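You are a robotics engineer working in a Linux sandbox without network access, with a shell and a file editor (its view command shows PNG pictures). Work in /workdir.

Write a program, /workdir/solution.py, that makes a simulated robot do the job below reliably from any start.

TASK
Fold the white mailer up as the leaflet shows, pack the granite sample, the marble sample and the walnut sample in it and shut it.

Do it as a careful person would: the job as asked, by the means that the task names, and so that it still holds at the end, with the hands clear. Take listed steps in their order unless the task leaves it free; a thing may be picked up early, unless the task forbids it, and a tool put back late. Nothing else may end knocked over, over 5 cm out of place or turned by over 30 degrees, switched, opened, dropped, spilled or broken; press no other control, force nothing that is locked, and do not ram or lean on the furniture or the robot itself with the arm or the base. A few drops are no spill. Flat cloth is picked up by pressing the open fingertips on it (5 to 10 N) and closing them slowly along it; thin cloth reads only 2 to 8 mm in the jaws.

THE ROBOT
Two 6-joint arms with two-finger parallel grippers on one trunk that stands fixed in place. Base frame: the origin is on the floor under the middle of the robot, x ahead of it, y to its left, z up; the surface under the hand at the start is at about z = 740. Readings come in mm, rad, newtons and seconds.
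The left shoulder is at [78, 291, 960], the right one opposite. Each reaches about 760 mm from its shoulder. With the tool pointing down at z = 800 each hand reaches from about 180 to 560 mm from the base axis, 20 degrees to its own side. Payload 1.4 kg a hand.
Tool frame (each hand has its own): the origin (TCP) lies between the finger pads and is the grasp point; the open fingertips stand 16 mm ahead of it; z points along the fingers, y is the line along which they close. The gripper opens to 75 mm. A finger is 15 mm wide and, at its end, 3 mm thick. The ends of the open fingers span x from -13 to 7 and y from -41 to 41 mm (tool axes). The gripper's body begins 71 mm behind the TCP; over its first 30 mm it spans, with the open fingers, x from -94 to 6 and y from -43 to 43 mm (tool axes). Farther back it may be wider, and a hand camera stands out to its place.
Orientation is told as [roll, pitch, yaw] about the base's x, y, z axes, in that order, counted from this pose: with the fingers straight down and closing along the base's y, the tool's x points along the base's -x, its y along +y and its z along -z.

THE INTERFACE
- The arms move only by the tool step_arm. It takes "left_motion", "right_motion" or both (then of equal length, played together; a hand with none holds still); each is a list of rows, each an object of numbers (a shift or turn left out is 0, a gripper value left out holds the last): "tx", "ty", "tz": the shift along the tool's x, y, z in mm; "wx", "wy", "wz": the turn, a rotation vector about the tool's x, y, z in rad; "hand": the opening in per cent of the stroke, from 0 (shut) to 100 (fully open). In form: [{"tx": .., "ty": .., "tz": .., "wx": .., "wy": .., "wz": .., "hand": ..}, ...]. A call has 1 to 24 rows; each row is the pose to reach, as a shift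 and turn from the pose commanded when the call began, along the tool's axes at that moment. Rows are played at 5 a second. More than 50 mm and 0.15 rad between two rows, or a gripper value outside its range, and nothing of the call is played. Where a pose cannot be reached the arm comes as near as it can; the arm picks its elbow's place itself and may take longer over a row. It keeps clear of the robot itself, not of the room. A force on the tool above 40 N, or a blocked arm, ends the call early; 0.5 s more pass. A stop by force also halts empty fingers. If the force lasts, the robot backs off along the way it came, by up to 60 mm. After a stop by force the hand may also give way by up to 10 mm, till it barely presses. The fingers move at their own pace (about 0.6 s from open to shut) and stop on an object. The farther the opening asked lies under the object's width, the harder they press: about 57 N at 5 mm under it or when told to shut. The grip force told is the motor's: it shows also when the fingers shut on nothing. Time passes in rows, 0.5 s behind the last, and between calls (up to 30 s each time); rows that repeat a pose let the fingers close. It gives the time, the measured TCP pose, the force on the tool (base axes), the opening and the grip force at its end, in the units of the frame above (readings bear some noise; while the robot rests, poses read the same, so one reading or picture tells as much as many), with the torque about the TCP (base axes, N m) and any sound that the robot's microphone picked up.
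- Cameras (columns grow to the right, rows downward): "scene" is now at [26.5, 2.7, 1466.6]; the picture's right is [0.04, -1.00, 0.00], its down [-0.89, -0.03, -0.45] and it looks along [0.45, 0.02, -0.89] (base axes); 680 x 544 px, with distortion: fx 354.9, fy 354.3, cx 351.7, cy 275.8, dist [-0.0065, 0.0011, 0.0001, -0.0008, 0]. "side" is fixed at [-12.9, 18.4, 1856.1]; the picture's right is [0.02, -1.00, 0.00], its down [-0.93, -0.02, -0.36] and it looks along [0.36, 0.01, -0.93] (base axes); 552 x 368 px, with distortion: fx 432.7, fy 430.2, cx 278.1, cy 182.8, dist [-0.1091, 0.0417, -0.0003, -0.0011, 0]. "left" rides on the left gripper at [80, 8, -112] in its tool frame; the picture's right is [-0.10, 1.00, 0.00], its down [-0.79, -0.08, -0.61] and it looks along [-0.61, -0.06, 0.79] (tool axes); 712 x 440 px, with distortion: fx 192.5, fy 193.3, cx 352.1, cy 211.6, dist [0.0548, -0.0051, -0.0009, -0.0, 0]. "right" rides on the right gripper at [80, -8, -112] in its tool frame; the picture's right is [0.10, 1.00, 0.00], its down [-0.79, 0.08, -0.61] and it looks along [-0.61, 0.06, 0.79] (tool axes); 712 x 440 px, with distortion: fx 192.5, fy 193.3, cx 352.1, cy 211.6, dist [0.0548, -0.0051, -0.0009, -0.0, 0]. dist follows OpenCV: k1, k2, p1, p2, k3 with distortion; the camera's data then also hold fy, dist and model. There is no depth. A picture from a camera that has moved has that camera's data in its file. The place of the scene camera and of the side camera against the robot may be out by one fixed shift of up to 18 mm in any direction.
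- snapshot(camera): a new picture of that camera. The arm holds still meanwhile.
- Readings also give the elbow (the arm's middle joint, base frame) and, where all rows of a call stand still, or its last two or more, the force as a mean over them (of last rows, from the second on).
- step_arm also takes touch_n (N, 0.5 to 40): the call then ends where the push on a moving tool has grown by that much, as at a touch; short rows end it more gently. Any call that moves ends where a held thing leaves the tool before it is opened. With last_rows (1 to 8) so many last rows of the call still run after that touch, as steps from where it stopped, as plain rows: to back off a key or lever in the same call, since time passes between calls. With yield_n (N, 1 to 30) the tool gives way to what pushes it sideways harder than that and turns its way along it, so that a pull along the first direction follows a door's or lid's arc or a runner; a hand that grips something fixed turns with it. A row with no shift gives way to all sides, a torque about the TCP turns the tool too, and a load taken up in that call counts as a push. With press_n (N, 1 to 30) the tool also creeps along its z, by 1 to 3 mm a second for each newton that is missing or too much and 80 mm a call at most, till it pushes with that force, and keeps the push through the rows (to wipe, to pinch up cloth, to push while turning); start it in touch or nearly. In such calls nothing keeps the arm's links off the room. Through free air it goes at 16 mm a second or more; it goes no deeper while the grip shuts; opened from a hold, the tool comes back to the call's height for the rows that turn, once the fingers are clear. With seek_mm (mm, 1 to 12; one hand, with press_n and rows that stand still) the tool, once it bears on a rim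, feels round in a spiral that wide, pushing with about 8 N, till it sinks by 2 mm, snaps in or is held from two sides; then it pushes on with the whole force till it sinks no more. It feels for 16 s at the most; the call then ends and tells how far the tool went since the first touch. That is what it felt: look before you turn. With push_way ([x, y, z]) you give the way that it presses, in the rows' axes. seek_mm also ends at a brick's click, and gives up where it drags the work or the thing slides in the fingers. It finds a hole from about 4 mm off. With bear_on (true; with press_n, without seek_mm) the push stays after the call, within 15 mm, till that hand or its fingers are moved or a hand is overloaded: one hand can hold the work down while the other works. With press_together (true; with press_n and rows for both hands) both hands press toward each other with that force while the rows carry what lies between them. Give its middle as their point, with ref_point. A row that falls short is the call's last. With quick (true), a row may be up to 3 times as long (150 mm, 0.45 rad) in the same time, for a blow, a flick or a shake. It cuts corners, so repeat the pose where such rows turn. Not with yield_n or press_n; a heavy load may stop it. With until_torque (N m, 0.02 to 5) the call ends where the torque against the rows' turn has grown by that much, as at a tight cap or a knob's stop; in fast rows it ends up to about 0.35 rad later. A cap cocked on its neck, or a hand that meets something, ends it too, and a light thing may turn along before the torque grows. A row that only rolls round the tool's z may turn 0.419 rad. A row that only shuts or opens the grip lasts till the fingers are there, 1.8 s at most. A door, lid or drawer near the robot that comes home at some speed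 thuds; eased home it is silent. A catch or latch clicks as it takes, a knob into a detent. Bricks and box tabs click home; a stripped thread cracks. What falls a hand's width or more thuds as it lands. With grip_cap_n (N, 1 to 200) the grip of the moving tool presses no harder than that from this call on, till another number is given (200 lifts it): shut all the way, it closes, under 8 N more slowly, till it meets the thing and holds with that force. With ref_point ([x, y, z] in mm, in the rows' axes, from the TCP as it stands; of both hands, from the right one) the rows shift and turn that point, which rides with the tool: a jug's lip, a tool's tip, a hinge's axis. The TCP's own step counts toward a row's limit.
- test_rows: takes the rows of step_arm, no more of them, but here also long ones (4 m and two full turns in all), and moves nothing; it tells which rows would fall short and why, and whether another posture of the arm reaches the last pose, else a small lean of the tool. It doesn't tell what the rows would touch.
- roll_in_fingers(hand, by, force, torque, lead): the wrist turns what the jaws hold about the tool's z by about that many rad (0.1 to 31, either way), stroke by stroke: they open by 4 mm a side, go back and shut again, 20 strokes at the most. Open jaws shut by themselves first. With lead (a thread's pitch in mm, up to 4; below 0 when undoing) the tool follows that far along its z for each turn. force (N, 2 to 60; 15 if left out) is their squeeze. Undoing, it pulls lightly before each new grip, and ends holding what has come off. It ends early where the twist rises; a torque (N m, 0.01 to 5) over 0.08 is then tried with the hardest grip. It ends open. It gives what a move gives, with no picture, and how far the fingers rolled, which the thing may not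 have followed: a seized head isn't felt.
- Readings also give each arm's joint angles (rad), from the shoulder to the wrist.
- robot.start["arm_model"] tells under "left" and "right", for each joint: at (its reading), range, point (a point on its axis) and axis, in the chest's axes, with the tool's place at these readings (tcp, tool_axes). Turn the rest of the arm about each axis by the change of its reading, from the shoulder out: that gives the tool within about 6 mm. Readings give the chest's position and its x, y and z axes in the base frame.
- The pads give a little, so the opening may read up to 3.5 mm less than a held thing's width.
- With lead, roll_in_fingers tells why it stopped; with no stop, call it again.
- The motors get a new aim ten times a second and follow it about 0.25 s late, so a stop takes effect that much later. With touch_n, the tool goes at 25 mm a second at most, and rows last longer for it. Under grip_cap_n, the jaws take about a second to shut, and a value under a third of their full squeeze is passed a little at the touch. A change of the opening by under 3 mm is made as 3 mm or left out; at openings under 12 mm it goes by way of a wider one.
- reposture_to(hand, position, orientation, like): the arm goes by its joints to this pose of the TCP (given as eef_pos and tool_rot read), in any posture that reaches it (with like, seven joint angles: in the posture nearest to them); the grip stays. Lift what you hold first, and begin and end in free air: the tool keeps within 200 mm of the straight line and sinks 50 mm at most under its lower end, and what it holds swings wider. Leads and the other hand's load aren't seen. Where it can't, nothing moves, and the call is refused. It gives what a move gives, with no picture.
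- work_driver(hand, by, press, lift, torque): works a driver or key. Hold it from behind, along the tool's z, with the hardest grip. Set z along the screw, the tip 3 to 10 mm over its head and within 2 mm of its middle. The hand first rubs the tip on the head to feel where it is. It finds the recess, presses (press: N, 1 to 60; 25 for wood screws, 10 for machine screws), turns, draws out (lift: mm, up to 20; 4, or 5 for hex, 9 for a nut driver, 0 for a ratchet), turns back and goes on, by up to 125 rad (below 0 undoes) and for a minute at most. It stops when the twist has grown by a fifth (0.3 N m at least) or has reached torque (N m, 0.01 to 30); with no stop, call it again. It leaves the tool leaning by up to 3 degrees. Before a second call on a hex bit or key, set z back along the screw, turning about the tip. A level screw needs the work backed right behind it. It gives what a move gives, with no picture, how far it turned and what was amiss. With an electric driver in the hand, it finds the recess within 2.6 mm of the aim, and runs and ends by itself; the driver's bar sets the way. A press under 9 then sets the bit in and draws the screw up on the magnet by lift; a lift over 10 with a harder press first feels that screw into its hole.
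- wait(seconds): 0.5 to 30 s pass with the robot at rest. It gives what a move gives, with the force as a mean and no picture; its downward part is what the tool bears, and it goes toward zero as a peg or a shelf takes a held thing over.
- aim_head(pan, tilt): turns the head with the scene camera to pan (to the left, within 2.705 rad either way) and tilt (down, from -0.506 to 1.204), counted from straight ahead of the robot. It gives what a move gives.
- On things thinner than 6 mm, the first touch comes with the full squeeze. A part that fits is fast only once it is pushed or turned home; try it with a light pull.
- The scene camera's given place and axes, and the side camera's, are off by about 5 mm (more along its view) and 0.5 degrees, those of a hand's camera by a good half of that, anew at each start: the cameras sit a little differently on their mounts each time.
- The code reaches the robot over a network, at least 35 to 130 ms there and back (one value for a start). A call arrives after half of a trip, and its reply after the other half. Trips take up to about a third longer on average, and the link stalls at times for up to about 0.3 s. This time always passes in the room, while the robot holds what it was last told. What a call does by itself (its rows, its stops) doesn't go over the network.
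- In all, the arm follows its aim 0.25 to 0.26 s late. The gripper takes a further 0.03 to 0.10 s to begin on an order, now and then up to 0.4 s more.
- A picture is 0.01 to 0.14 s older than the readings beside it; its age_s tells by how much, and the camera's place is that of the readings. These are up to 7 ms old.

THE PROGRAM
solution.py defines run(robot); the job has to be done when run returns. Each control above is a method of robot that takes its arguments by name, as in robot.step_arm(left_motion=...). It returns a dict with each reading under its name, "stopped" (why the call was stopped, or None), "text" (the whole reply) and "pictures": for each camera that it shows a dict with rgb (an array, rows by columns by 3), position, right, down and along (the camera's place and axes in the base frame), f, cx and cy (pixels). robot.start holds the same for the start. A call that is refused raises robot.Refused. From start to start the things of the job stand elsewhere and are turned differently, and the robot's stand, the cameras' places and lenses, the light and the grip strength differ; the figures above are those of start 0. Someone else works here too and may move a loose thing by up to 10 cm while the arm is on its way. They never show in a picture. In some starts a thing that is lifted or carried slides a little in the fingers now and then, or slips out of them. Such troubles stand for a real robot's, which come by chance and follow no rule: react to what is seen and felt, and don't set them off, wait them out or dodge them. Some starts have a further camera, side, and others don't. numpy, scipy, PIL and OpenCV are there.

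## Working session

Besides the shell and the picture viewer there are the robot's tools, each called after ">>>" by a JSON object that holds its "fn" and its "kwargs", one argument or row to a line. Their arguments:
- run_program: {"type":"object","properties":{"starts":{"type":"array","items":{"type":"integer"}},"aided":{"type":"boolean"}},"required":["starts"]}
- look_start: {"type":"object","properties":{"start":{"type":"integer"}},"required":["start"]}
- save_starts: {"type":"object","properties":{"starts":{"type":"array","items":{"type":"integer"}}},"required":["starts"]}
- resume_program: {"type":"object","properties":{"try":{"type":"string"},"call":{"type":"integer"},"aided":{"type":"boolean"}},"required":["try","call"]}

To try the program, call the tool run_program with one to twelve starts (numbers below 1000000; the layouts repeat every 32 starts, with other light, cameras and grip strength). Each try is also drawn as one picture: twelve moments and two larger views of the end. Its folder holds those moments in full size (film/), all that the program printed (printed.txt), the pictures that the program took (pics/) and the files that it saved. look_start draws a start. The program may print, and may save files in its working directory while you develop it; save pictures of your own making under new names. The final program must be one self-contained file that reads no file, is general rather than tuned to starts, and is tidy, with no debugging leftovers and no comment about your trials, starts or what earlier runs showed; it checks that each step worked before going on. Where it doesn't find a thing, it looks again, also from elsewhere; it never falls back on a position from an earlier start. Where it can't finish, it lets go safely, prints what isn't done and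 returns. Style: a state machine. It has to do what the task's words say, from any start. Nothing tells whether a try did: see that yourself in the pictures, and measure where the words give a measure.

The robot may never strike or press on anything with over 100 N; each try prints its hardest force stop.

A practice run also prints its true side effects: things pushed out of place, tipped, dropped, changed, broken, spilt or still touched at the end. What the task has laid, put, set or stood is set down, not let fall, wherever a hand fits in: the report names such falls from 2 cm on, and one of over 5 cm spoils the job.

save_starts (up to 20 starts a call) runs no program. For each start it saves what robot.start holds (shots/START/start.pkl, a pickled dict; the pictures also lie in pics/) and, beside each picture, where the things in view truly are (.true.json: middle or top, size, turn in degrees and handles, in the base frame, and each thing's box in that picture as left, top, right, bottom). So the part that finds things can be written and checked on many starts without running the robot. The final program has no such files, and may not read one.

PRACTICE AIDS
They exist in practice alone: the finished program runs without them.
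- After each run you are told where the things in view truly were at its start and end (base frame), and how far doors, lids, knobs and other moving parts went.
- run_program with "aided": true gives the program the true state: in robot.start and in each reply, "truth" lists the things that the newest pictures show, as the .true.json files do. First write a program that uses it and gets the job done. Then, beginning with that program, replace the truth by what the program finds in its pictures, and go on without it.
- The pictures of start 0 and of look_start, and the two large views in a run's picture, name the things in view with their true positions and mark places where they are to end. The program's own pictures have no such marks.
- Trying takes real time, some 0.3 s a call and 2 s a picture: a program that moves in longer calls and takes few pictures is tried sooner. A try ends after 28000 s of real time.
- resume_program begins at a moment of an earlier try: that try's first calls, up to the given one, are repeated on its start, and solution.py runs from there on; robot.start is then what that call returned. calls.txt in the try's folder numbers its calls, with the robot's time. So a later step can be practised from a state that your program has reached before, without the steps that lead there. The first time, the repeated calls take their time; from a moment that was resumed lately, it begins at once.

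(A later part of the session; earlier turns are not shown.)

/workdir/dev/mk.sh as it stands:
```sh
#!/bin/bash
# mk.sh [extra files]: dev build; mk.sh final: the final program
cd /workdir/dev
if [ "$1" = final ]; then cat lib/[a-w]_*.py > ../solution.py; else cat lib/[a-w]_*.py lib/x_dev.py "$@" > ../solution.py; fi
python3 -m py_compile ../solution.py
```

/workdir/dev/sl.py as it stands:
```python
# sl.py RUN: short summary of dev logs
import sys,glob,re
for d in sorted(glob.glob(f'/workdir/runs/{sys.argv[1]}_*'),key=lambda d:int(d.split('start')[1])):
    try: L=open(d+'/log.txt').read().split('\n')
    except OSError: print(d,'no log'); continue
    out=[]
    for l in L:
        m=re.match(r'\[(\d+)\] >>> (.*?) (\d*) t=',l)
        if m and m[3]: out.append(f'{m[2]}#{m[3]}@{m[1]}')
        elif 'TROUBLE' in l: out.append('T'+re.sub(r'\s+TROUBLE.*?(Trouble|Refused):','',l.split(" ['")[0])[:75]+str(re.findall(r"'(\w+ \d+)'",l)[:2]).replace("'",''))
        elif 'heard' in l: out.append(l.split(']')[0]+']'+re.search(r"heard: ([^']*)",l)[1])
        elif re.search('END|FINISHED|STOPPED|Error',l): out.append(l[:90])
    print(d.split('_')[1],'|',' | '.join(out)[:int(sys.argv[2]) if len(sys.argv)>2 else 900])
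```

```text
truly, at the end (base frame, mm): white mailer middle [390.0, -21.0, 741.0], turned -90.0 degrees; granite sample middle [389.0, 31.0, 752.0], turned -91.0 degrees; white mailer inside top [394.0, -21.0, 743.0], turned -90.0 degrees; marble sample middle [393.0, -20.0, 752.0], turned -93.0 degrees; walnut sample middle [390.0, -76.0, 752.0], turned -90.0 degrees; white mailer right wall top middle [391.0, -127.0, 804.0], turned to 90.8 degrees (shut 90.0, open 0.0); white mailer left wall top middle [389.0, 84.0, 804.0], turned to 94.9 degrees (shut 90.0, open 0.0); white mailer right outer wall middle [391.0, -130.0, 773.0], turned to 89.6 degrees (shut 90.0, open 0.0); white mailer left outer wall middle [389.0, 87.0, 773.0], turned to 89.6 degrees (shut 90.0, open 0.0); white mailer right back ear middle [424.0, -126.0, 771.0], turned to 89.6 degrees (shut 90.0, open 0.0); white mailer right inner wall middle [391.0, -123.0, 773.0], turned to 88.6 degrees (shut 90.0, open 0.0); white mailer left back ear middle [422.0, 84.0, 771.0], turned to 89.6 degrees (shut 90.0, open 0.0); white mailer right lid wing middle [391.0, -117.0, 779.0], turned to 94.6 degrees (shut 90.0, open 0.0); white mailer left inner wall middle [389.0, 80.0, 773.0], turned to 85.5 degrees (shut 90.0, open 0.0); white mailer right front ear middle [356.0, -127.0, 772.0], turned to 89.5 degrees (shut 90.0, open 0.0); white mailer left lid wing middle [389.0, 72.0, 779.0], turned to 97.7 degrees (shut 90.0, open 0.0)
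truly, parts that move: white mailer right inner wall turns from 90 (shut) to 0 (open) degrees: 0 at the start, 0 to 109.6 on the way, 88.6 at the end; white mailer tuck flap turns from 90 (shut) to 0 (open) degrees: -0 at the start, -0.1 to 109.2 on the way, 88.5 at the end; white mailer right wall top turns from 90 (shut) to 0 (open) degrees: 0 at the start, 0 to 99.3 on the way, 90.8 at the end; white mailer right front ear turns from 90 (shut) to 0 (open) degrees: -0 at the start, -74 to 157.2 on the way, 89.5 at the end; white mailer right outer wall turns from 90 (shut) to 0 (open) degrees: 0 at the start, 0 to 90.4 on the way, 89.6 at the end; white mailer lid turns from 90 (shut) to 0 (open) degrees: -0 at the start, -21.4 to 91.1 on the way, 91.1 at the end; white mailer left lid wing turns from 90 (shut) to 0 (open) degrees: 0 at the start, 0 to 164.9 on the way, 97.7 at the end; white mailer right back ear turns from 90 (shut) to 0 (open) degrees: 0 at the start, -47.6 to 160.8 on the way, 89.6 at the end
end None {'bring mailer': 1, 'place mailer': 1, 'pack walnut': 1}

start 112: the program ran to its end; ended at 1168 s after 644 calls; force stops 0; side effects: none; picture: runs/094_start112/film.png
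truly, at the start (base frame, mm): white mailer middle [426.0, -60.0, 741.0], turned -108.0 degrees; granite sample middle [290.0, 143.0, 749.0], turned 13.0 degrees; white mailer inside top [429.0, -62.0, 743.0], turned -108.0 degrees; marble sample middle [380.0, 266.0, 749.0], turned 170.0 degrees; walnut sample middle [384.0, -410.0, 749.0], turned 93.0 degrees; white mailer left front ear middle [379.0, 94.0, 741.0], turned to -0.0 degrees (shut 90.0, open 0.0); white mailer right front ear middle [297.0, -158.0, 741.0], turned to -0.0 degrees (shut 90.0, open 0.0); white mailer front wall middle [337.0, -32.0, 741.0], turned to 0.0 degrees (shut 90.0, open 0.0); white mailer right outer wall middle [382.0, -194.0, 741.0], turned to 0.0 degrees (shut 90.0, open 0.0); white mailer left outer wall middle [469.0, 73.0, 741.0], turned to 0.0 degrees (shut 90.0, open 0.0); white mailer right wall top middle [372.0, -227.0, 741.0], turned to 0.0 degrees (shut 90.0, open 0.0); white mailer left wall top middle [480.0, 106.0, 741.0], turned to 0.0 degrees (shut 90.0, open 0.0); white mailer right inner wall middle [361.0, -259.0, 741.0], turned to 0.0 degrees (shut 90.0, open 0.0); white mailer left inner wall middle [490.0, 138.0, 741.0], turned to 0.0 degrees (shut 90.0, open 0.0); white mailer right back ear middle [472.0, -215.0, 741.0], turned to 0.0 degrees (shut 90.0, open 0.0); white mailer left back ear middle [554.0, 37.0, 741.0], turned to 0.0 degrees (shut 90.0, open 0.0)
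truly, at the end (base frame, mm): white mailer middle [377.0, -16.0, 741.0], turned -91.0 degrees; granite sample middle [376.0, 39.0, 752.0], turned 89.0 degrees; white mailer inside top [381.0, -16.0, 743.0], turned -91.0 degrees; walnut sample middle [382.0, -63.0, 752.0], turned 88.0 degrees; white mailer left wall top middle [379.0, 89.0, 804.0], turned to 94.9 degrees (shut 90.0, open 0.0); white mailer right wall top middle [375.0, -121.0, 805.0], turned to 89.6 degrees (shut 90.0, open 0.0); white mailer left outer wall middle [379.0, 92.0, 773.0], turned to 89.6 degrees (shut 90.0, open 0.0); white mailer right outer wall middle [375.0, -125.0, 773.0], turned to 89.6 degrees (shut 90.0, open 0.0); white mailer left back ear middle [412.0, 89.0, 771.0], turned to 89.6 degrees (shut 90.0, open 0.0); white mailer right back ear middle [409.0, -122.0, 771.0], turned to 89.6 degrees (shut 90.0, open 0.0); white mailer left inner wall middle [379.0, 86.0, 773.0], turned to 85.5 degrees (shut 90.0, open 0.0); white mailer right inner wall middle [375.0, -117.0, 774.0], turned to 89.7 degrees (shut 90.0, open 0.0); white mailer left lid wing middle [379.0, 79.0, 779.0], turned to 94.4 degrees (shut 90.0, open 0.0); white mailer right lid wing middle [376.0, -110.0, 779.0], turned to 97.6 degrees (shut 90.0, open 0.0); white mailer left front ear middle [344.0, 90.0, 772.0], turned to 89.5 degrees (shut 90.0, open 0.0); white mailer lid middle [378.0, -16.0, 802.0], turned to 91.5 degrees (shut 90.0, open 0.0)
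truly, parts that move: white mailer left front ear turns from 90 (shut) to 0 (open) degrees: -0 at the start, -75.4 to 157.2 on the way, 89.5 at the end; white mailer right front ear turns from 90 (shut) to 0 (open) degrees: -0 at the start, -75.4 to 157.6 on the way, 89.5 at the end; white mailer front wall turns from 90 (shut) to 0 (open) degrees: 0 at the start, 0 to 160.2 on the way, 89.3 at the end; white mailer right outer wall turns from 90 (shut) to 0 (open) degrees: 0 at the start, 0 to 89.9 on the way, 89.6 at the end; white mailer left outer wall turns from 90 (shut) to 0 (open) degrees: 0 at the start, -0.1 to 90.4 on the way, 89.6 at the end; white mailer right wall top turns from 90 (shut) to 0 (open) degrees: 0 at the start, 0 to 98.5 on the way, 89.6 at the end; white mailer left wall top turns from 90 (shut) to 0 (open) degrees: 0 at the start, 0 to 99.2 on the way, 94.9 at the end; white mailer right inner wall turns from 90 (shut) to 0 (open) degrees: 0 at the start, 0 to 107.1 on the way, 89.7 at the end
end None {'clear bench': 1}

start 114: the program ran to its end; ended at 1221 s after 640 calls; force stops 0; side effects: none; picture: runs/094_start114/film.png
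truly, at the start (base frame, mm): white mailer middle [439.0, -138.0, 741.0], turned -33.0 degrees; granite sample middle [467.0, 395.0, 749.0], turned 167.0 degrees; white mailer inside top [442.0, -135.0, 743.0], turned -33.0 degrees; marble sample middle [477.0, 232.0, 749.0], turned -103.0 degrees; walnut sample middle [437.0, -363.0, 749.0], turned 76.0 degrees; white mailer front wall middle [388.0, -216.0, 741.0], turned to 0.0 degrees (shut 90.0, open 0.0); white mailer left lid wing middle [441.0, 83.0, 741.0], turned to 0.0 degrees (shut 90.0, open 0.0); white mailer left front ear middle [278.0, -142.0, 741.0], turned to -0.0 degrees (shut 90.0, open 0.0); white mailer left back ear middle [379.0, 11.0, 741.0], turned to 0.0 degrees (shut 90.0, open 0.0); white mailer left outer wall middle [323.0, -61.0, 741.0], turned to 0.0 degrees (shut 90.0, open 0.0); white mailer left wall top middle [293.0, -42.0, 741.0], turned to 0.0 degrees (shut 90.0, open 0.0); white mailer right front ear middle [500.0, -288.0, 741.0], turned to -0.0 degrees (shut 90.0, open 0.0); white mailer left inner wall middle [265.0, -23.0, 741.0], turned to 0.0 degrees (shut 90.0, open 0.0); white mailer back wall middle [491.0, -61.0, 741.0], turned to -0.0 degrees (shut 90.0, open 0.0); white mailer right outer wall middle [556.0, -215.0, 741.0], turned to 0.0 degrees (shut 90.0, open 0.0); white mailer lid middle [541.0, 16.0, 741.0], turned to -0.0 degrees (shut 90.0, open 0.0)
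truly, at the end (base frame, mm): white mailer middle [392.0, -14.0, 741.0], turned -90.0 degrees; granite sample middle [390.0, 35.0, 752.0], turned 91.0 degrees; white mailer inside top [396.0, -14.0, 743.0], turned -90.0 degrees; marble sample middle [398.0, -14.0, 752.0], turned -93.0 degrees; white mailer right wall top middle [393.0, -119.0, 805.0], turned to 87.7 degrees (shut 90.0, open 0.0); white mailer left wall top middle [392.0, 91.0, 804.0], turned to 90.6 degrees (shut 90.0, open 0.0); white mailer right outer wall middle [393.0, -122.0, 773.0], turned to 89.6 degrees (shut 90.0, open 0.0); white mailer right back ear middle [426.0, -119.0, 771.0], turned to 89.6 degrees (shut 90.0, open 0.0); white mailer left outer wall middle [392.0, 95.0, 773.0], turned to 89.6 degrees (shut 90.0, open 0.0); white mailer right inner wall middle [393.0, -115.0, 774.0], turned to 91.6 degrees (shut 90.0, open 0.0); white mailer left back ear middle [426.0, 91.0, 771.0], turned to 89.6 degrees (shut 90.0, open 0.0); white mailer right lid wing middle [393.0, -109.0, 779.0], turned to 95.4 degrees (shut 90.0, open 0.0); white mailer left inner wall middle [392.0, 88.0, 773.0], turned to 88.8 degrees (shut 90.0, open 0.0); white mailer right front ear middle [358.0, -119.0, 772.0], turned to 89.5 degrees (shut 90.0, open 0.0); white mailer left lid wing middle [393.0, 80.0, 779.0], turned to 97.9 degrees (shut 90.0, open 0.0); white mailer left front ear middle [358.0, 91.0, 772.0], turned to 89.6 degrees (shut 90.0, open 0.0)
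truly, parts that move: white mailer front wall turns from 90 (shut) to 0 (open) degrees: 0 at the start, 0 to 159.7 on the way, 89.4 at the end; white mailer left lid wing turns from 90 (shut) to 0 (open) degrees: 0 at the start, 0 to 165.4 on the way, 97.9 at the end; white mailer left front ear turns from 90 (shut) to 0 (open) degrees: -0 at the start, -74 to 157.4 on the way, 89.6 at the end; white mailer left back ear turns from 90 (shut) to 0 (open) degrees: 0 at the start, -43.9 to 158.2 on the way, 89.6 at the end; white mailer left outer wall turns from 90 (shut) to 0 (open) degrees: 0 at the start, -0.1 to 90.5 on the way, 89.6 at the end; white mailer left wall top turns from 90 (shut) to 0 (open) degrees: 0 at the start, 0 to 98.9 on the way, 90.6 at the end; white mailer right front ear turns from 90 (shut) to 0 (open) degrees: -0 at the start, -74 to 157.9 on the way, 89.5 at the end; white mailer left inner wall turns from 90 (shut) to 0 (open) degrees: 0 at the start, 0 to 109.4 on the way, 88.8 at the end
end None {'bring mailer': 1}

start 115: the program ran to its end; ended at 1144 s after 621 calls; force stops 0; side effects: none; picture: runs/094_start115/film.png
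truly, at the start (base frame, mm): white mailer middle [343.0, 57.0, 741.0], turned -143.0 degrees; granite sample middle [216.0, 379.0, 749.0], turned -100.0 degrees; white mailer inside top [346.0, 54.0, 743.0], turned -143.0 degrees; marble sample middle [444.0, 483.0, 749.0], turned 45.0 degrees; walnut sample middle [451.0, -370.0, 749.0], turned 14.0 degrees; white mailer right back ear middle [293.0, -96.0, 741.0], turned to 0.0 degrees (shut 90.0, open 0.0); white mailer right outer wall middle [231.0, -27.0, 741.0], turned to 0.0 degrees (shut 90.0, open 0.0); white mailer right wall top middle [204.0, -48.0, 741.0], turned to 0.0 degrees (shut 90.0, open 0.0); white mailer right inner wall middle [176.0, -68.0, 741.0], turned to 0.0 degrees (shut 90.0, open 0.0); white mailer back wall middle [399.0, -17.0, 741.0], turned to -0.0 degrees (shut 90.0, open 0.0); white mailer right lid wing middle [358.0, -163.0, 741.0], turned to 0.0 degrees (shut 90.0, open 0.0); white mailer right front ear middle [182.0, 51.0, 741.0], turned to -0.0 degrees (shut 90.0, open 0.0); white mailer lid middle [454.0, -90.0, 741.0], turned to -0.0 degrees (shut 90.0, open 0.0); white mailer front wall middle [288.0, 131.0, 741.0], turned to 0.0 degrees (shut 90.0, open 0.0); white mailer left front ear middle [394.0, 210.0, 741.0], turned to -0.0 degrees (shut 90.0, open 0.0); white mailer tuck flap middle [507.0, -161.0, 741.0], turned to -0.0 degrees (shut 90.0, open 0.0)
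truly, at the end (base frame, mm): white mailer middle [380.0, -15.0, 741.0], turned -92.0 degrees; white mailer inside top [384.0, -15.0, 743.0], turned -92.0 degrees; marble sample middle [380.0, -10.0, 752.0], turned 87.0 degrees; walnut sample middle [384.0, -63.0, 752.0], turned 88.0 degrees; white mailer right wall top middle [377.0, -120.0, 805.0], turned to 90.2 degrees (shut 90.0, open 0.0); white mailer left wall top middle [383.0, 90.0, 804.0], turned to 92.9 degrees (shut 90.0, open 0.0); white mailer right outer wall middle [377.0, -123.0, 773.0], turned to 89.6 degrees (shut 90.0, open 0.0); white mailer right back ear middle [411.0, -121.0, 771.0], turned to 89.6 degrees (shut 90.0, open 0.0); white mailer right inner wall middle [377.0, -116.0, 773.0], turned to 89.1 degrees (shut 90.0, open 0.0); white mailer left outer wall middle [383.0, 94.0, 773.0], turned to 89.6 degrees (shut 90.0, open 0.0); white mailer right lid wing middle [378.0, -110.0, 779.0], turned to 93.9 degrees (shut 90.0, open 0.0); white mailer left back ear middle [416.0, 89.0, 771.0], turned to 89.6 degrees (shut 90.0, open 0.0); white mailer left inner wall middle [383.0, 87.0, 773.0], turned to 86.5 degrees (shut 90.0, open 0.0); white mailer right front ear middle [343.0, -119.0, 772.0], turned to 89.5 degrees (shut 90.0, open 0.0); white mailer left lid wing middle [383.0, 80.0, 779.0], turned to 96.1 degrees (shut 90.0, open 0.0); white mailer left front ear middle [349.0, 91.0, 772.0], turned to 89.6 degrees (shut 90.0, open 0.0)
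truly, parts that move: white mailer right back ear turns from 90 (shut) to 0 (open) degrees: 0 at the start, -46.1 to 156.1 on the way, 89.6 at the end; white mailer right outer wall turns from 90 (shut) to 0 (open) degrees: 0 at the start, 0 to 89.9 on the way, 89.6 at the end; white mailer right wall top turns from 90 (shut) to 0 (open) degrees: 0 at the start, 0 to 98.4 on the way, 90.2 at the end; white mailer right inner wall turns from 90 (shut) to 0 (open) degrees: 0 at the start, 0 to 108.8 on the way, 89.1 at the end; white mailer back wall turns from 90 (shut) to 0 (open) degrees: -0 at the start, -0 to 152.6 on the way, 90.7 at the end; white mailer right lid wing turns from 90 (shut) to 0 (open) degrees: 0 at the start, -35.3 to 158.7 on the way, 93.9 at the end; white mailer right front ear turns from 90 (shut) to 0 (open) degrees: -0 at the start, -71.1 to 157.2 on the way, 89.5 at the end; white mailer lid turns from 90 (shut) to 0 (open) degrees: -0 at the start, -21.4 to 91.5 on the way, 91.5 at the end
end None {'pack granite': 1}

start 116: the program ran to its end; ended at 1169 s after 622 calls; force stops 0; side effects: none; picture: runs/094_start116/film.png
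truly, at the start (base frame, mm): white mailer middle [479.0, -165.0, 741.0], turned -27.0 degrees; granite sample middle [508.0, 355.0, 749.0], turned -171.0 degrees; white mailer inside top [481.0, -162.0, 743.0], turned -27.0 degrees; marble sample middle [606.0, 285.0, 749.0], turned -74.0 degrees; walnut sample middle [677.0, -450.0, 749.0], turned -110.0 degrees; white mailer left front ear middle [319.0, -187.0, 741.0], turned to -0.0 degrees (shut 90.0, open 0.0); white mailer front wall middle [437.0, -248.0, 741.0], turned to 0.0 degrees (shut 90.0, open 0.0); white mailer left outer wall middle [354.0, -102.0, 741.0], turned to -0.0 degrees (shut 90.0, open 0.0); white mailer left wall top middle [323.0, -86.0, 741.0], turned to -0.0 degrees (shut 90.0, open 0.0); white mailer left inner wall middle [292.0, -71.0, 741.0], turned to -0.0 degrees (shut 90.0, open 0.0); white mailer left back ear middle [402.0, -24.0, 741.0], turned to 0.0 degrees (shut 90.0, open 0.0); white mailer back wall middle [521.0, -82.0, 741.0], turned to -0.0 degrees (shut 90.0, open 0.0); white mailer left lid wing middle [455.0, 55.0, 741.0], turned to 0.0 degrees (shut 90.0, open 0.0); white mailer right front ear middle [556.0, -307.0, 741.0], turned to -0.0 degrees (shut 90.0, open 0.0); white mailer right outer wall middle [604.0, -228.0, 741.0], turned to 0.0 degrees (shut 90.0, open 0.0); white mailer right wall top middle [635.0, -244.0, 741.0], turned to 0.0 degrees (shut 90.0, open 0.0)
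truly, at the end (base frame, mm): white mailer middle [377.0, -11.0, 741.0], turned -91.0 degrees; granite sample middle [378.0, 41.0, 752.0], turned -92.0 degrees; white mailer inside top [381.0, -11.0, 743.0], turned -91.0 degrees; marble sample middle [379.0, -11.0, 752.0], turned -91.0 degrees; walnut sample middle [374.0, -63.0, 752.0], turned -91.0 degrees; white mailer right wall top middle [375.0, -117.0, 804.0], turned to 92.2 degrees (shut 90.0, open 0.0); white mailer left wall top middle [379.0, 94.0, 804.0], turned to 94.9 degrees (shut 90.0, open 0.0); white mailer right outer wall middle [374.0, -120.0, 773.0], turned to 89.6 degrees (shut 90.0, open 0.0); white mailer right back ear middle [408.0, -117.0, 771.0], turned to 89.6 degrees (shut 90.0, open 0.0); white mailer right inner wall middle [375.0, -113.0, 773.0], turned to 87.2 degrees (shut 90.0, open 0.0); white mailer right lid wing middle [375.0, -107.0, 779.0], turned to 93.2 degrees (shut 90.0, open 0.0); white mailer left outer wall middle [379.0, 97.0, 773.0], turned to 89.6 degrees (shut 90.0, open 0.0); white mailer right front ear middle [340.0, -116.0, 772.0], turned to 89.5 degrees (shut 90.0, open 0.0); white mailer left back ear middle [412.0, 93.0, 771.0], turned to 89.6 degrees (shut 90.0, open 0.0); white mailer left inner wall middle [379.0, 91.0, 773.0], turned to 85.5 degrees (shut 90.0, open 0.0); white mailer left lid wing middle [379.0, 84.0, 779.0], turned to 94.5 degrees (shut 90.0, open 0.0)
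truly, parts that move: white mailer left front ear turns from 90 (shut) to 0 (open) degrees: -0 at the start, -73.8 to 157.9 on the way, 89.5 at the end; white mailer front wall turns from 90 (shut) to 0 (open) degrees: 0 at the start, 0 to 159.6 on the way, 89.2 at the end; white mailer left outer wall turns from 90 (shut) to 0 (open) degrees: -0 at the start, -0.1 to 90.4 on the way, 89.6 at the end; white mailer left wall top turns from 90 (shut) to 0 (open) degrees: -0 at the start, -0 to 99.1 on the way, 94.9 at the end; white mailer left inner wall turns from 90 (shut) to 0 (open) degrees: -0 at the start, -0 to 109.4 on the way, 85.5 at the end; white mailer left back ear turns from 90 (shut) to 0 (open) degrees: 0 at the start, -47.2 to 158.7 on the way, 89.6 at the end; white mailer back wall turns from 90 (shut) to 0 (open) degrees: -0 at the start, -0 to 152.9 on the way, 91.2 at the end; white mailer left lid wing turns from 90 (shut) to 0 (open) degrees: 0 at the start, 0 to 159.8 on the way, 94.5 at the end
end None {'bring mailer': 1, 'pack walnut': 1}

start 117: the program ran to its end; ended at 1129 s after 608 calls; force stops 0; side effects: none; picture: runs/094_start117/film.png
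truly, at the start (base frame, mm): white mailer middle [416.0, 111.0, 741.0], turned -116.0 degrees; granite sample middle [249.0, 383.0, 749.0], turned 102.0 degrees; white mailer inside top [419.0, 109.0, 743.0], turned -116.0 degrees; marble sample middle [438.0, 405.0, 749.0], turned 177.0 degrees; walnut sample middle [349.0, -390.0, 749.0], turned 83.0 degrees; white mailer right inner wall middle [324.0, -77.0, 741.0], turned to 0.0 degrees (shut 90.0, open 0.0); white mailer right wall top middle [339.0, -46.0, 741.0], turned to 0.0 degrees (shut 90.0, open 0.0); white mailer right front ear middle [275.0, 32.0, 741.0], turned to -0.0 degrees (shut 90.0, open 0.0); white mailer right outer wall middle [354.0, -15.0, 741.0], turned to 0.0 degrees (shut 90.0, open 0.0); white mailer left front ear middle [392.0, 270.0, 741.0], turned to -0.0 degrees (shut 90.0, open 0.0); white mailer right back ear middle [440.0, -48.0, 741.0], turned to 0.0 degrees (shut 90.0, open 0.0); white mailer front wall middle [332.0, 152.0, 741.0], turned to 0.0 degrees (shut 90.0, open 0.0); white mailer left outer wall middle [477.0, 237.0, 741.0], turned to 0.0 degrees (shut 90.0, open 0.0); white mailer left wall top middle [493.0, 268.0, 741.0], turned to 0.0 degrees (shut 90.0, open 0.0); white mailer left inner wall middle [508.0, 299.0, 741.0], turned to 0.0 degrees (shut 90.0, open 0.0); white mailer back wall middle [500.0, 70.0, 741.0], turned to -0.0 degrees (shut 90.0, open 0.0)
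truly, at the end (base frame, mm): white mailer middle [385.0, -15.0, 741.0], turned -88.0 degrees; granite sample middle [385.0, 36.0, 752.0], turned 88.0 degrees; marble sample middle [387.0, -14.0, 752.0], turned 90.0 degrees; walnut sample middle [390.0, -65.0, 752.0], turned 92.0 degrees; white mailer right wall top middle [388.0, -120.0, 804.0], turned to 91.0 degrees (shut 90.0, open 0.0); white mailer left wall top middle [382.0, 90.0, 804.0], turned to 93.7 degrees (shut 90.0, open 0.0); white mailer right outer wall middle [388.0, -123.0, 773.0], turned to 89.6 degrees (shut 90.0, open 0.0); white mailer left outer wall middle [382.0, 94.0, 773.0], turned to 89.6 degrees (shut 90.0, open 0.0); white mailer left back ear middle [416.0, 91.0, 771.0], turned to 89.6 degrees (shut 90.0, open 0.0); white mailer right inner wall middle [388.0, -116.0, 773.0], turned to 88.4 degrees (shut 90.0, open 0.0); white mailer left inner wall middle [382.0, 86.0, 773.0], turned to 85.7 degrees (shut 90.0, open 0.0); white mailer right lid wing middle [389.0, -110.0, 779.0], turned to 95.2 degrees (shut 90.0, open 0.0); white mailer left lid wing middle [383.0, 80.0, 779.0], turned to 95.7 degrees (shut 90.0, open 0.0); white mailer right front ear middle [354.0, -121.0, 772.0], turned to 89.5 degrees (shut 90.0, open 0.0); white mailer left front ear middle [348.0, 89.0, 772.0], turned to 89.5 degrees (shut 90.0, open 0.0); white mailer lid middle [386.0, -15.0, 802.0], turned to 91.5 degrees (shut 90.0, open 0.0)
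truly, parts that move: white mailer right inner wall turns from 90 (shut) to 0 (open) degrees: 0 at the start, 0 to 110.4 on the way, 88.4 at the end; white mailer right wall top turns from 90 (shut) to 0 (open) degrees: 0 at the start, 0 to 99.4 on the way, 91 at the end; white mailer right front ear turns from 90 (shut) to 0 (open) degrees: -0 at the start, -73.2 to 158.1 on the way, 89.5 at the end; white mailer right outer wall turns from 90 (shut) to 0 (open) degrees: 0 at the start, 0 to 90.4 on the way, 89.6 at the end; white mailer left front ear turns from 90 (shut) to 0 (open) degrees: -0 at the start, -73.2 to 157.6 on the way, 89.5 at the end; white mailer right back ear turns from 90 (shut) to 0 (open) degrees: 0 at the start, -45.6 to 159 on the way, 89.5 at the end; white mailer front wall turns from 90 (shut) to 0 (open) degrees: 0 at the start, 0 to 159.5 on the way, 89.3 at the end; white mailer left outer wall turns from 90 (shut) to 0 (open) degrees: 0 at the start, -0.1 to 90.4 on the way, 89.6 at the end
end None {'pack granite': 1}

start 128: the program ran to its end; ended at 1120 s after 608 calls; force stops 2, the hardest at 40 N; side effects: none; picture: runs/094_start128/film.png
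truly, at the start (base frame, mm): white mailer middle [340.0, -38.0, 741.0], turned -83.0 degrees; granite sample middle [283.0, 331.0, 749.0], turned -8.0 degrees; white mailer inside top [344.0, -37.0, 743.0], turned -83.0 degrees; marble sample middle [475.0, 270.0, 749.0], turned -80.0 degrees; walnut sample middle [514.0, -388.0, 749.0], turned 160.0 degrees; white mailer left wall top middle [318.0, 136.0, 741.0], turned to 0.0 degrees (shut 90.0, open 0.0); white mailer left outer wall middle [322.0, 101.0, 741.0], turned to 0.0 degrees (shut 90.0, open 0.0); white mailer left inner wall middle [313.0, 170.0, 741.0], turned to 0.0 degrees (shut 90.0, open 0.0); white mailer left front ear middle [232.0, 82.0, 741.0], turned to -0.0 degrees (shut 90.0, open 0.0); white mailer left back ear middle [414.0, 105.0, 741.0], turned to 0.0 degrees (shut 90.0, open 0.0); white mailer front wall middle [248.0, -49.0, 741.0], turned to 0.0 degrees (shut 90.0, open 0.0); white mailer back wall middle [432.0, -26.0, 741.0], turned to -0.0 degrees (shut 90.0, open 0.0); white mailer right front ear middle [266.0, -180.0, 741.0], turned to -0.0 degrees (shut 90.0, open 0.0); white mailer left lid wing middle [509.0, 105.0, 741.0], turned to 0.0 degrees (shut 90.0, open 0.0); white mailer right outer wall middle [358.0, -176.0, 741.0], turned to 0.0 degrees (shut 90.0, open 0.0); white mailer right wall top middle [362.0, -211.0, 741.0], turned to 0.0 degrees (shut 90.0, open 0.0)
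truly, at the end (base frame, mm): white mailer middle [367.0, -11.0, 741.0], turned -91.0 degrees; granite sample middle [368.0, 39.0, 752.0], turned -92.0 degrees; white mailer inside top [371.0, -11.0, 743.0], turned -91.0 degrees; marble sample middle [373.0, -11.0, 752.0], turned -93.0 degrees; walnut sample middle [370.0, -63.0, 752.0], turned 90.0 degrees; white mailer left wall top middle [368.0, 95.0, 804.0], turned to 92.9 degrees (shut 90.0, open 0.0); white mailer right wall top middle [366.0, -116.0, 804.0], turned to 92.8 degrees (shut 90.0, open 0.0); white mailer left outer wall middle [368.0, 98.0, 773.0], turned to 89.6 degrees (shut 90.0, open 0.0); white mailer left back ear middle [402.0, 94.0, 771.0], turned to 89.6 degrees (shut 90.0, open 0.0); white mailer right outer wall middle [366.0, -119.0, 773.0], turned to 89.6 degrees (shut 90.0, open 0.0); white mailer left inner wall middle [368.0, 91.0, 773.0], turned to 86.5 degrees (shut 90.0, open 0.0); white mailer right back ear middle [400.0, -116.0, 771.0], turned to 89.6 degrees (shut 90.0, open 0.0); white mailer left lid wing middle [369.0, 85.0, 779.0], turned to 94.0 degrees (shut 90.0, open 0.0); white mailer right inner wall middle [366.0, -112.0, 773.0], turned to 86.5 degrees (shut 90.0, open 0.0); white mailer left front ear middle [334.0, 95.0, 772.0], turned to 89.7 degrees (shut 90.0, open 0.0); white mailer right lid wing middle [367.0, -106.0, 779.0], turned to 94.4 degrees (shut 90.0, open 0.0)
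truly, parts that move: white mailer left wall top turns from 90 (shut) to 0 (open) degrees: 0 at the start, 0 to 99.3 on the way, 92.9 at the end; white mailer left outer wall turns from 90 (shut) to 0 (open) degrees: 0 at the start, -0.1 to 90.4 on the way, 89.6 at the end; white mailer left inner wall turns from 90 (shut) to 0 (open) degrees: 0 at the start, 0 to 108.6 on the way, 86.5 at the end; white mailer left front ear turns from 90 (shut) to 0 (open) degrees: -0 at the start, -72.4 to 157.8 on the way, 89.7 at the end; white mailer left back ear turns from 90 (shut) to 0 (open) degrees: 0 at the start, -48.9 to 159.4 on the way, 89.6 at the end; white mailer front wall turns from 90 (shut) to 0 (open) degrees: 0 at the start, 0 to 159.2 on the way, 89.3 at the end; white mailer back wall turns from 90 (shut) to 0 (open) degrees: -0 at the start, -0 to 153.4 on the way, 90.8 at the end; white mailer right front ear turns from 90 (shut) to 0 (open) degrees: -0 at the start, -72.4 to 158.4 on the way, 89.5 at the end
end None {}
```

```bash
cd /workdir/dev; python3 sl.py 094 600 | sed -E 's/\| \[[0-9]+\]click, click//g'
```

```text
start99 | clear bench#1@61 | clear bench#2@81 | bring mailer#1@115   | [650] FINISHED t=1190 real=1332
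start101   | T[482] the walnut sample is not where it was[pack_sample 1921, approach 1861] | find samples#1@498 | pack walnut#1@506 | [624] FINISHED t=1156 real=1359
start103   | [606] FINISHED t=1166 real=1357
start108 | clear bench#1@62   | [648] FINISHED t=1166 real=1323
start110   | pack granite#1@452 | [610] FINISHED t=1133 real=1316
start111 | bring mailer#1@81 | place mailer#1@203   | pack walnut#1@560 | [675] FINISHED t=1302 real=1460
start112 | clear bench#1@62   | [644] FINISHED t=1168 real=1381
start114 | bring mailer#1@81   | [640] FINISHED t=1221 real=1383
start115   | pack granite#1@448 | [621] FINISHED t=1144 real=1305
start116 | bring mailer#1@146   | pack walnut#1@502 | [622] FINISHED t=1168 real=1303
start117   | pack granite#1@435 | [608] FINISHED t=1129 real=1346
start128   | [608] FINISHED t=1120 real=1282
```

```bash
cd /workdir/dev; ./mk.sh final; wc /workdir/solution.py; awk 'length>120{print FILENAME": "FNR}' /workdir/solution.py
```

```text
  2230  13953 110348 /workdir/solution.py
```

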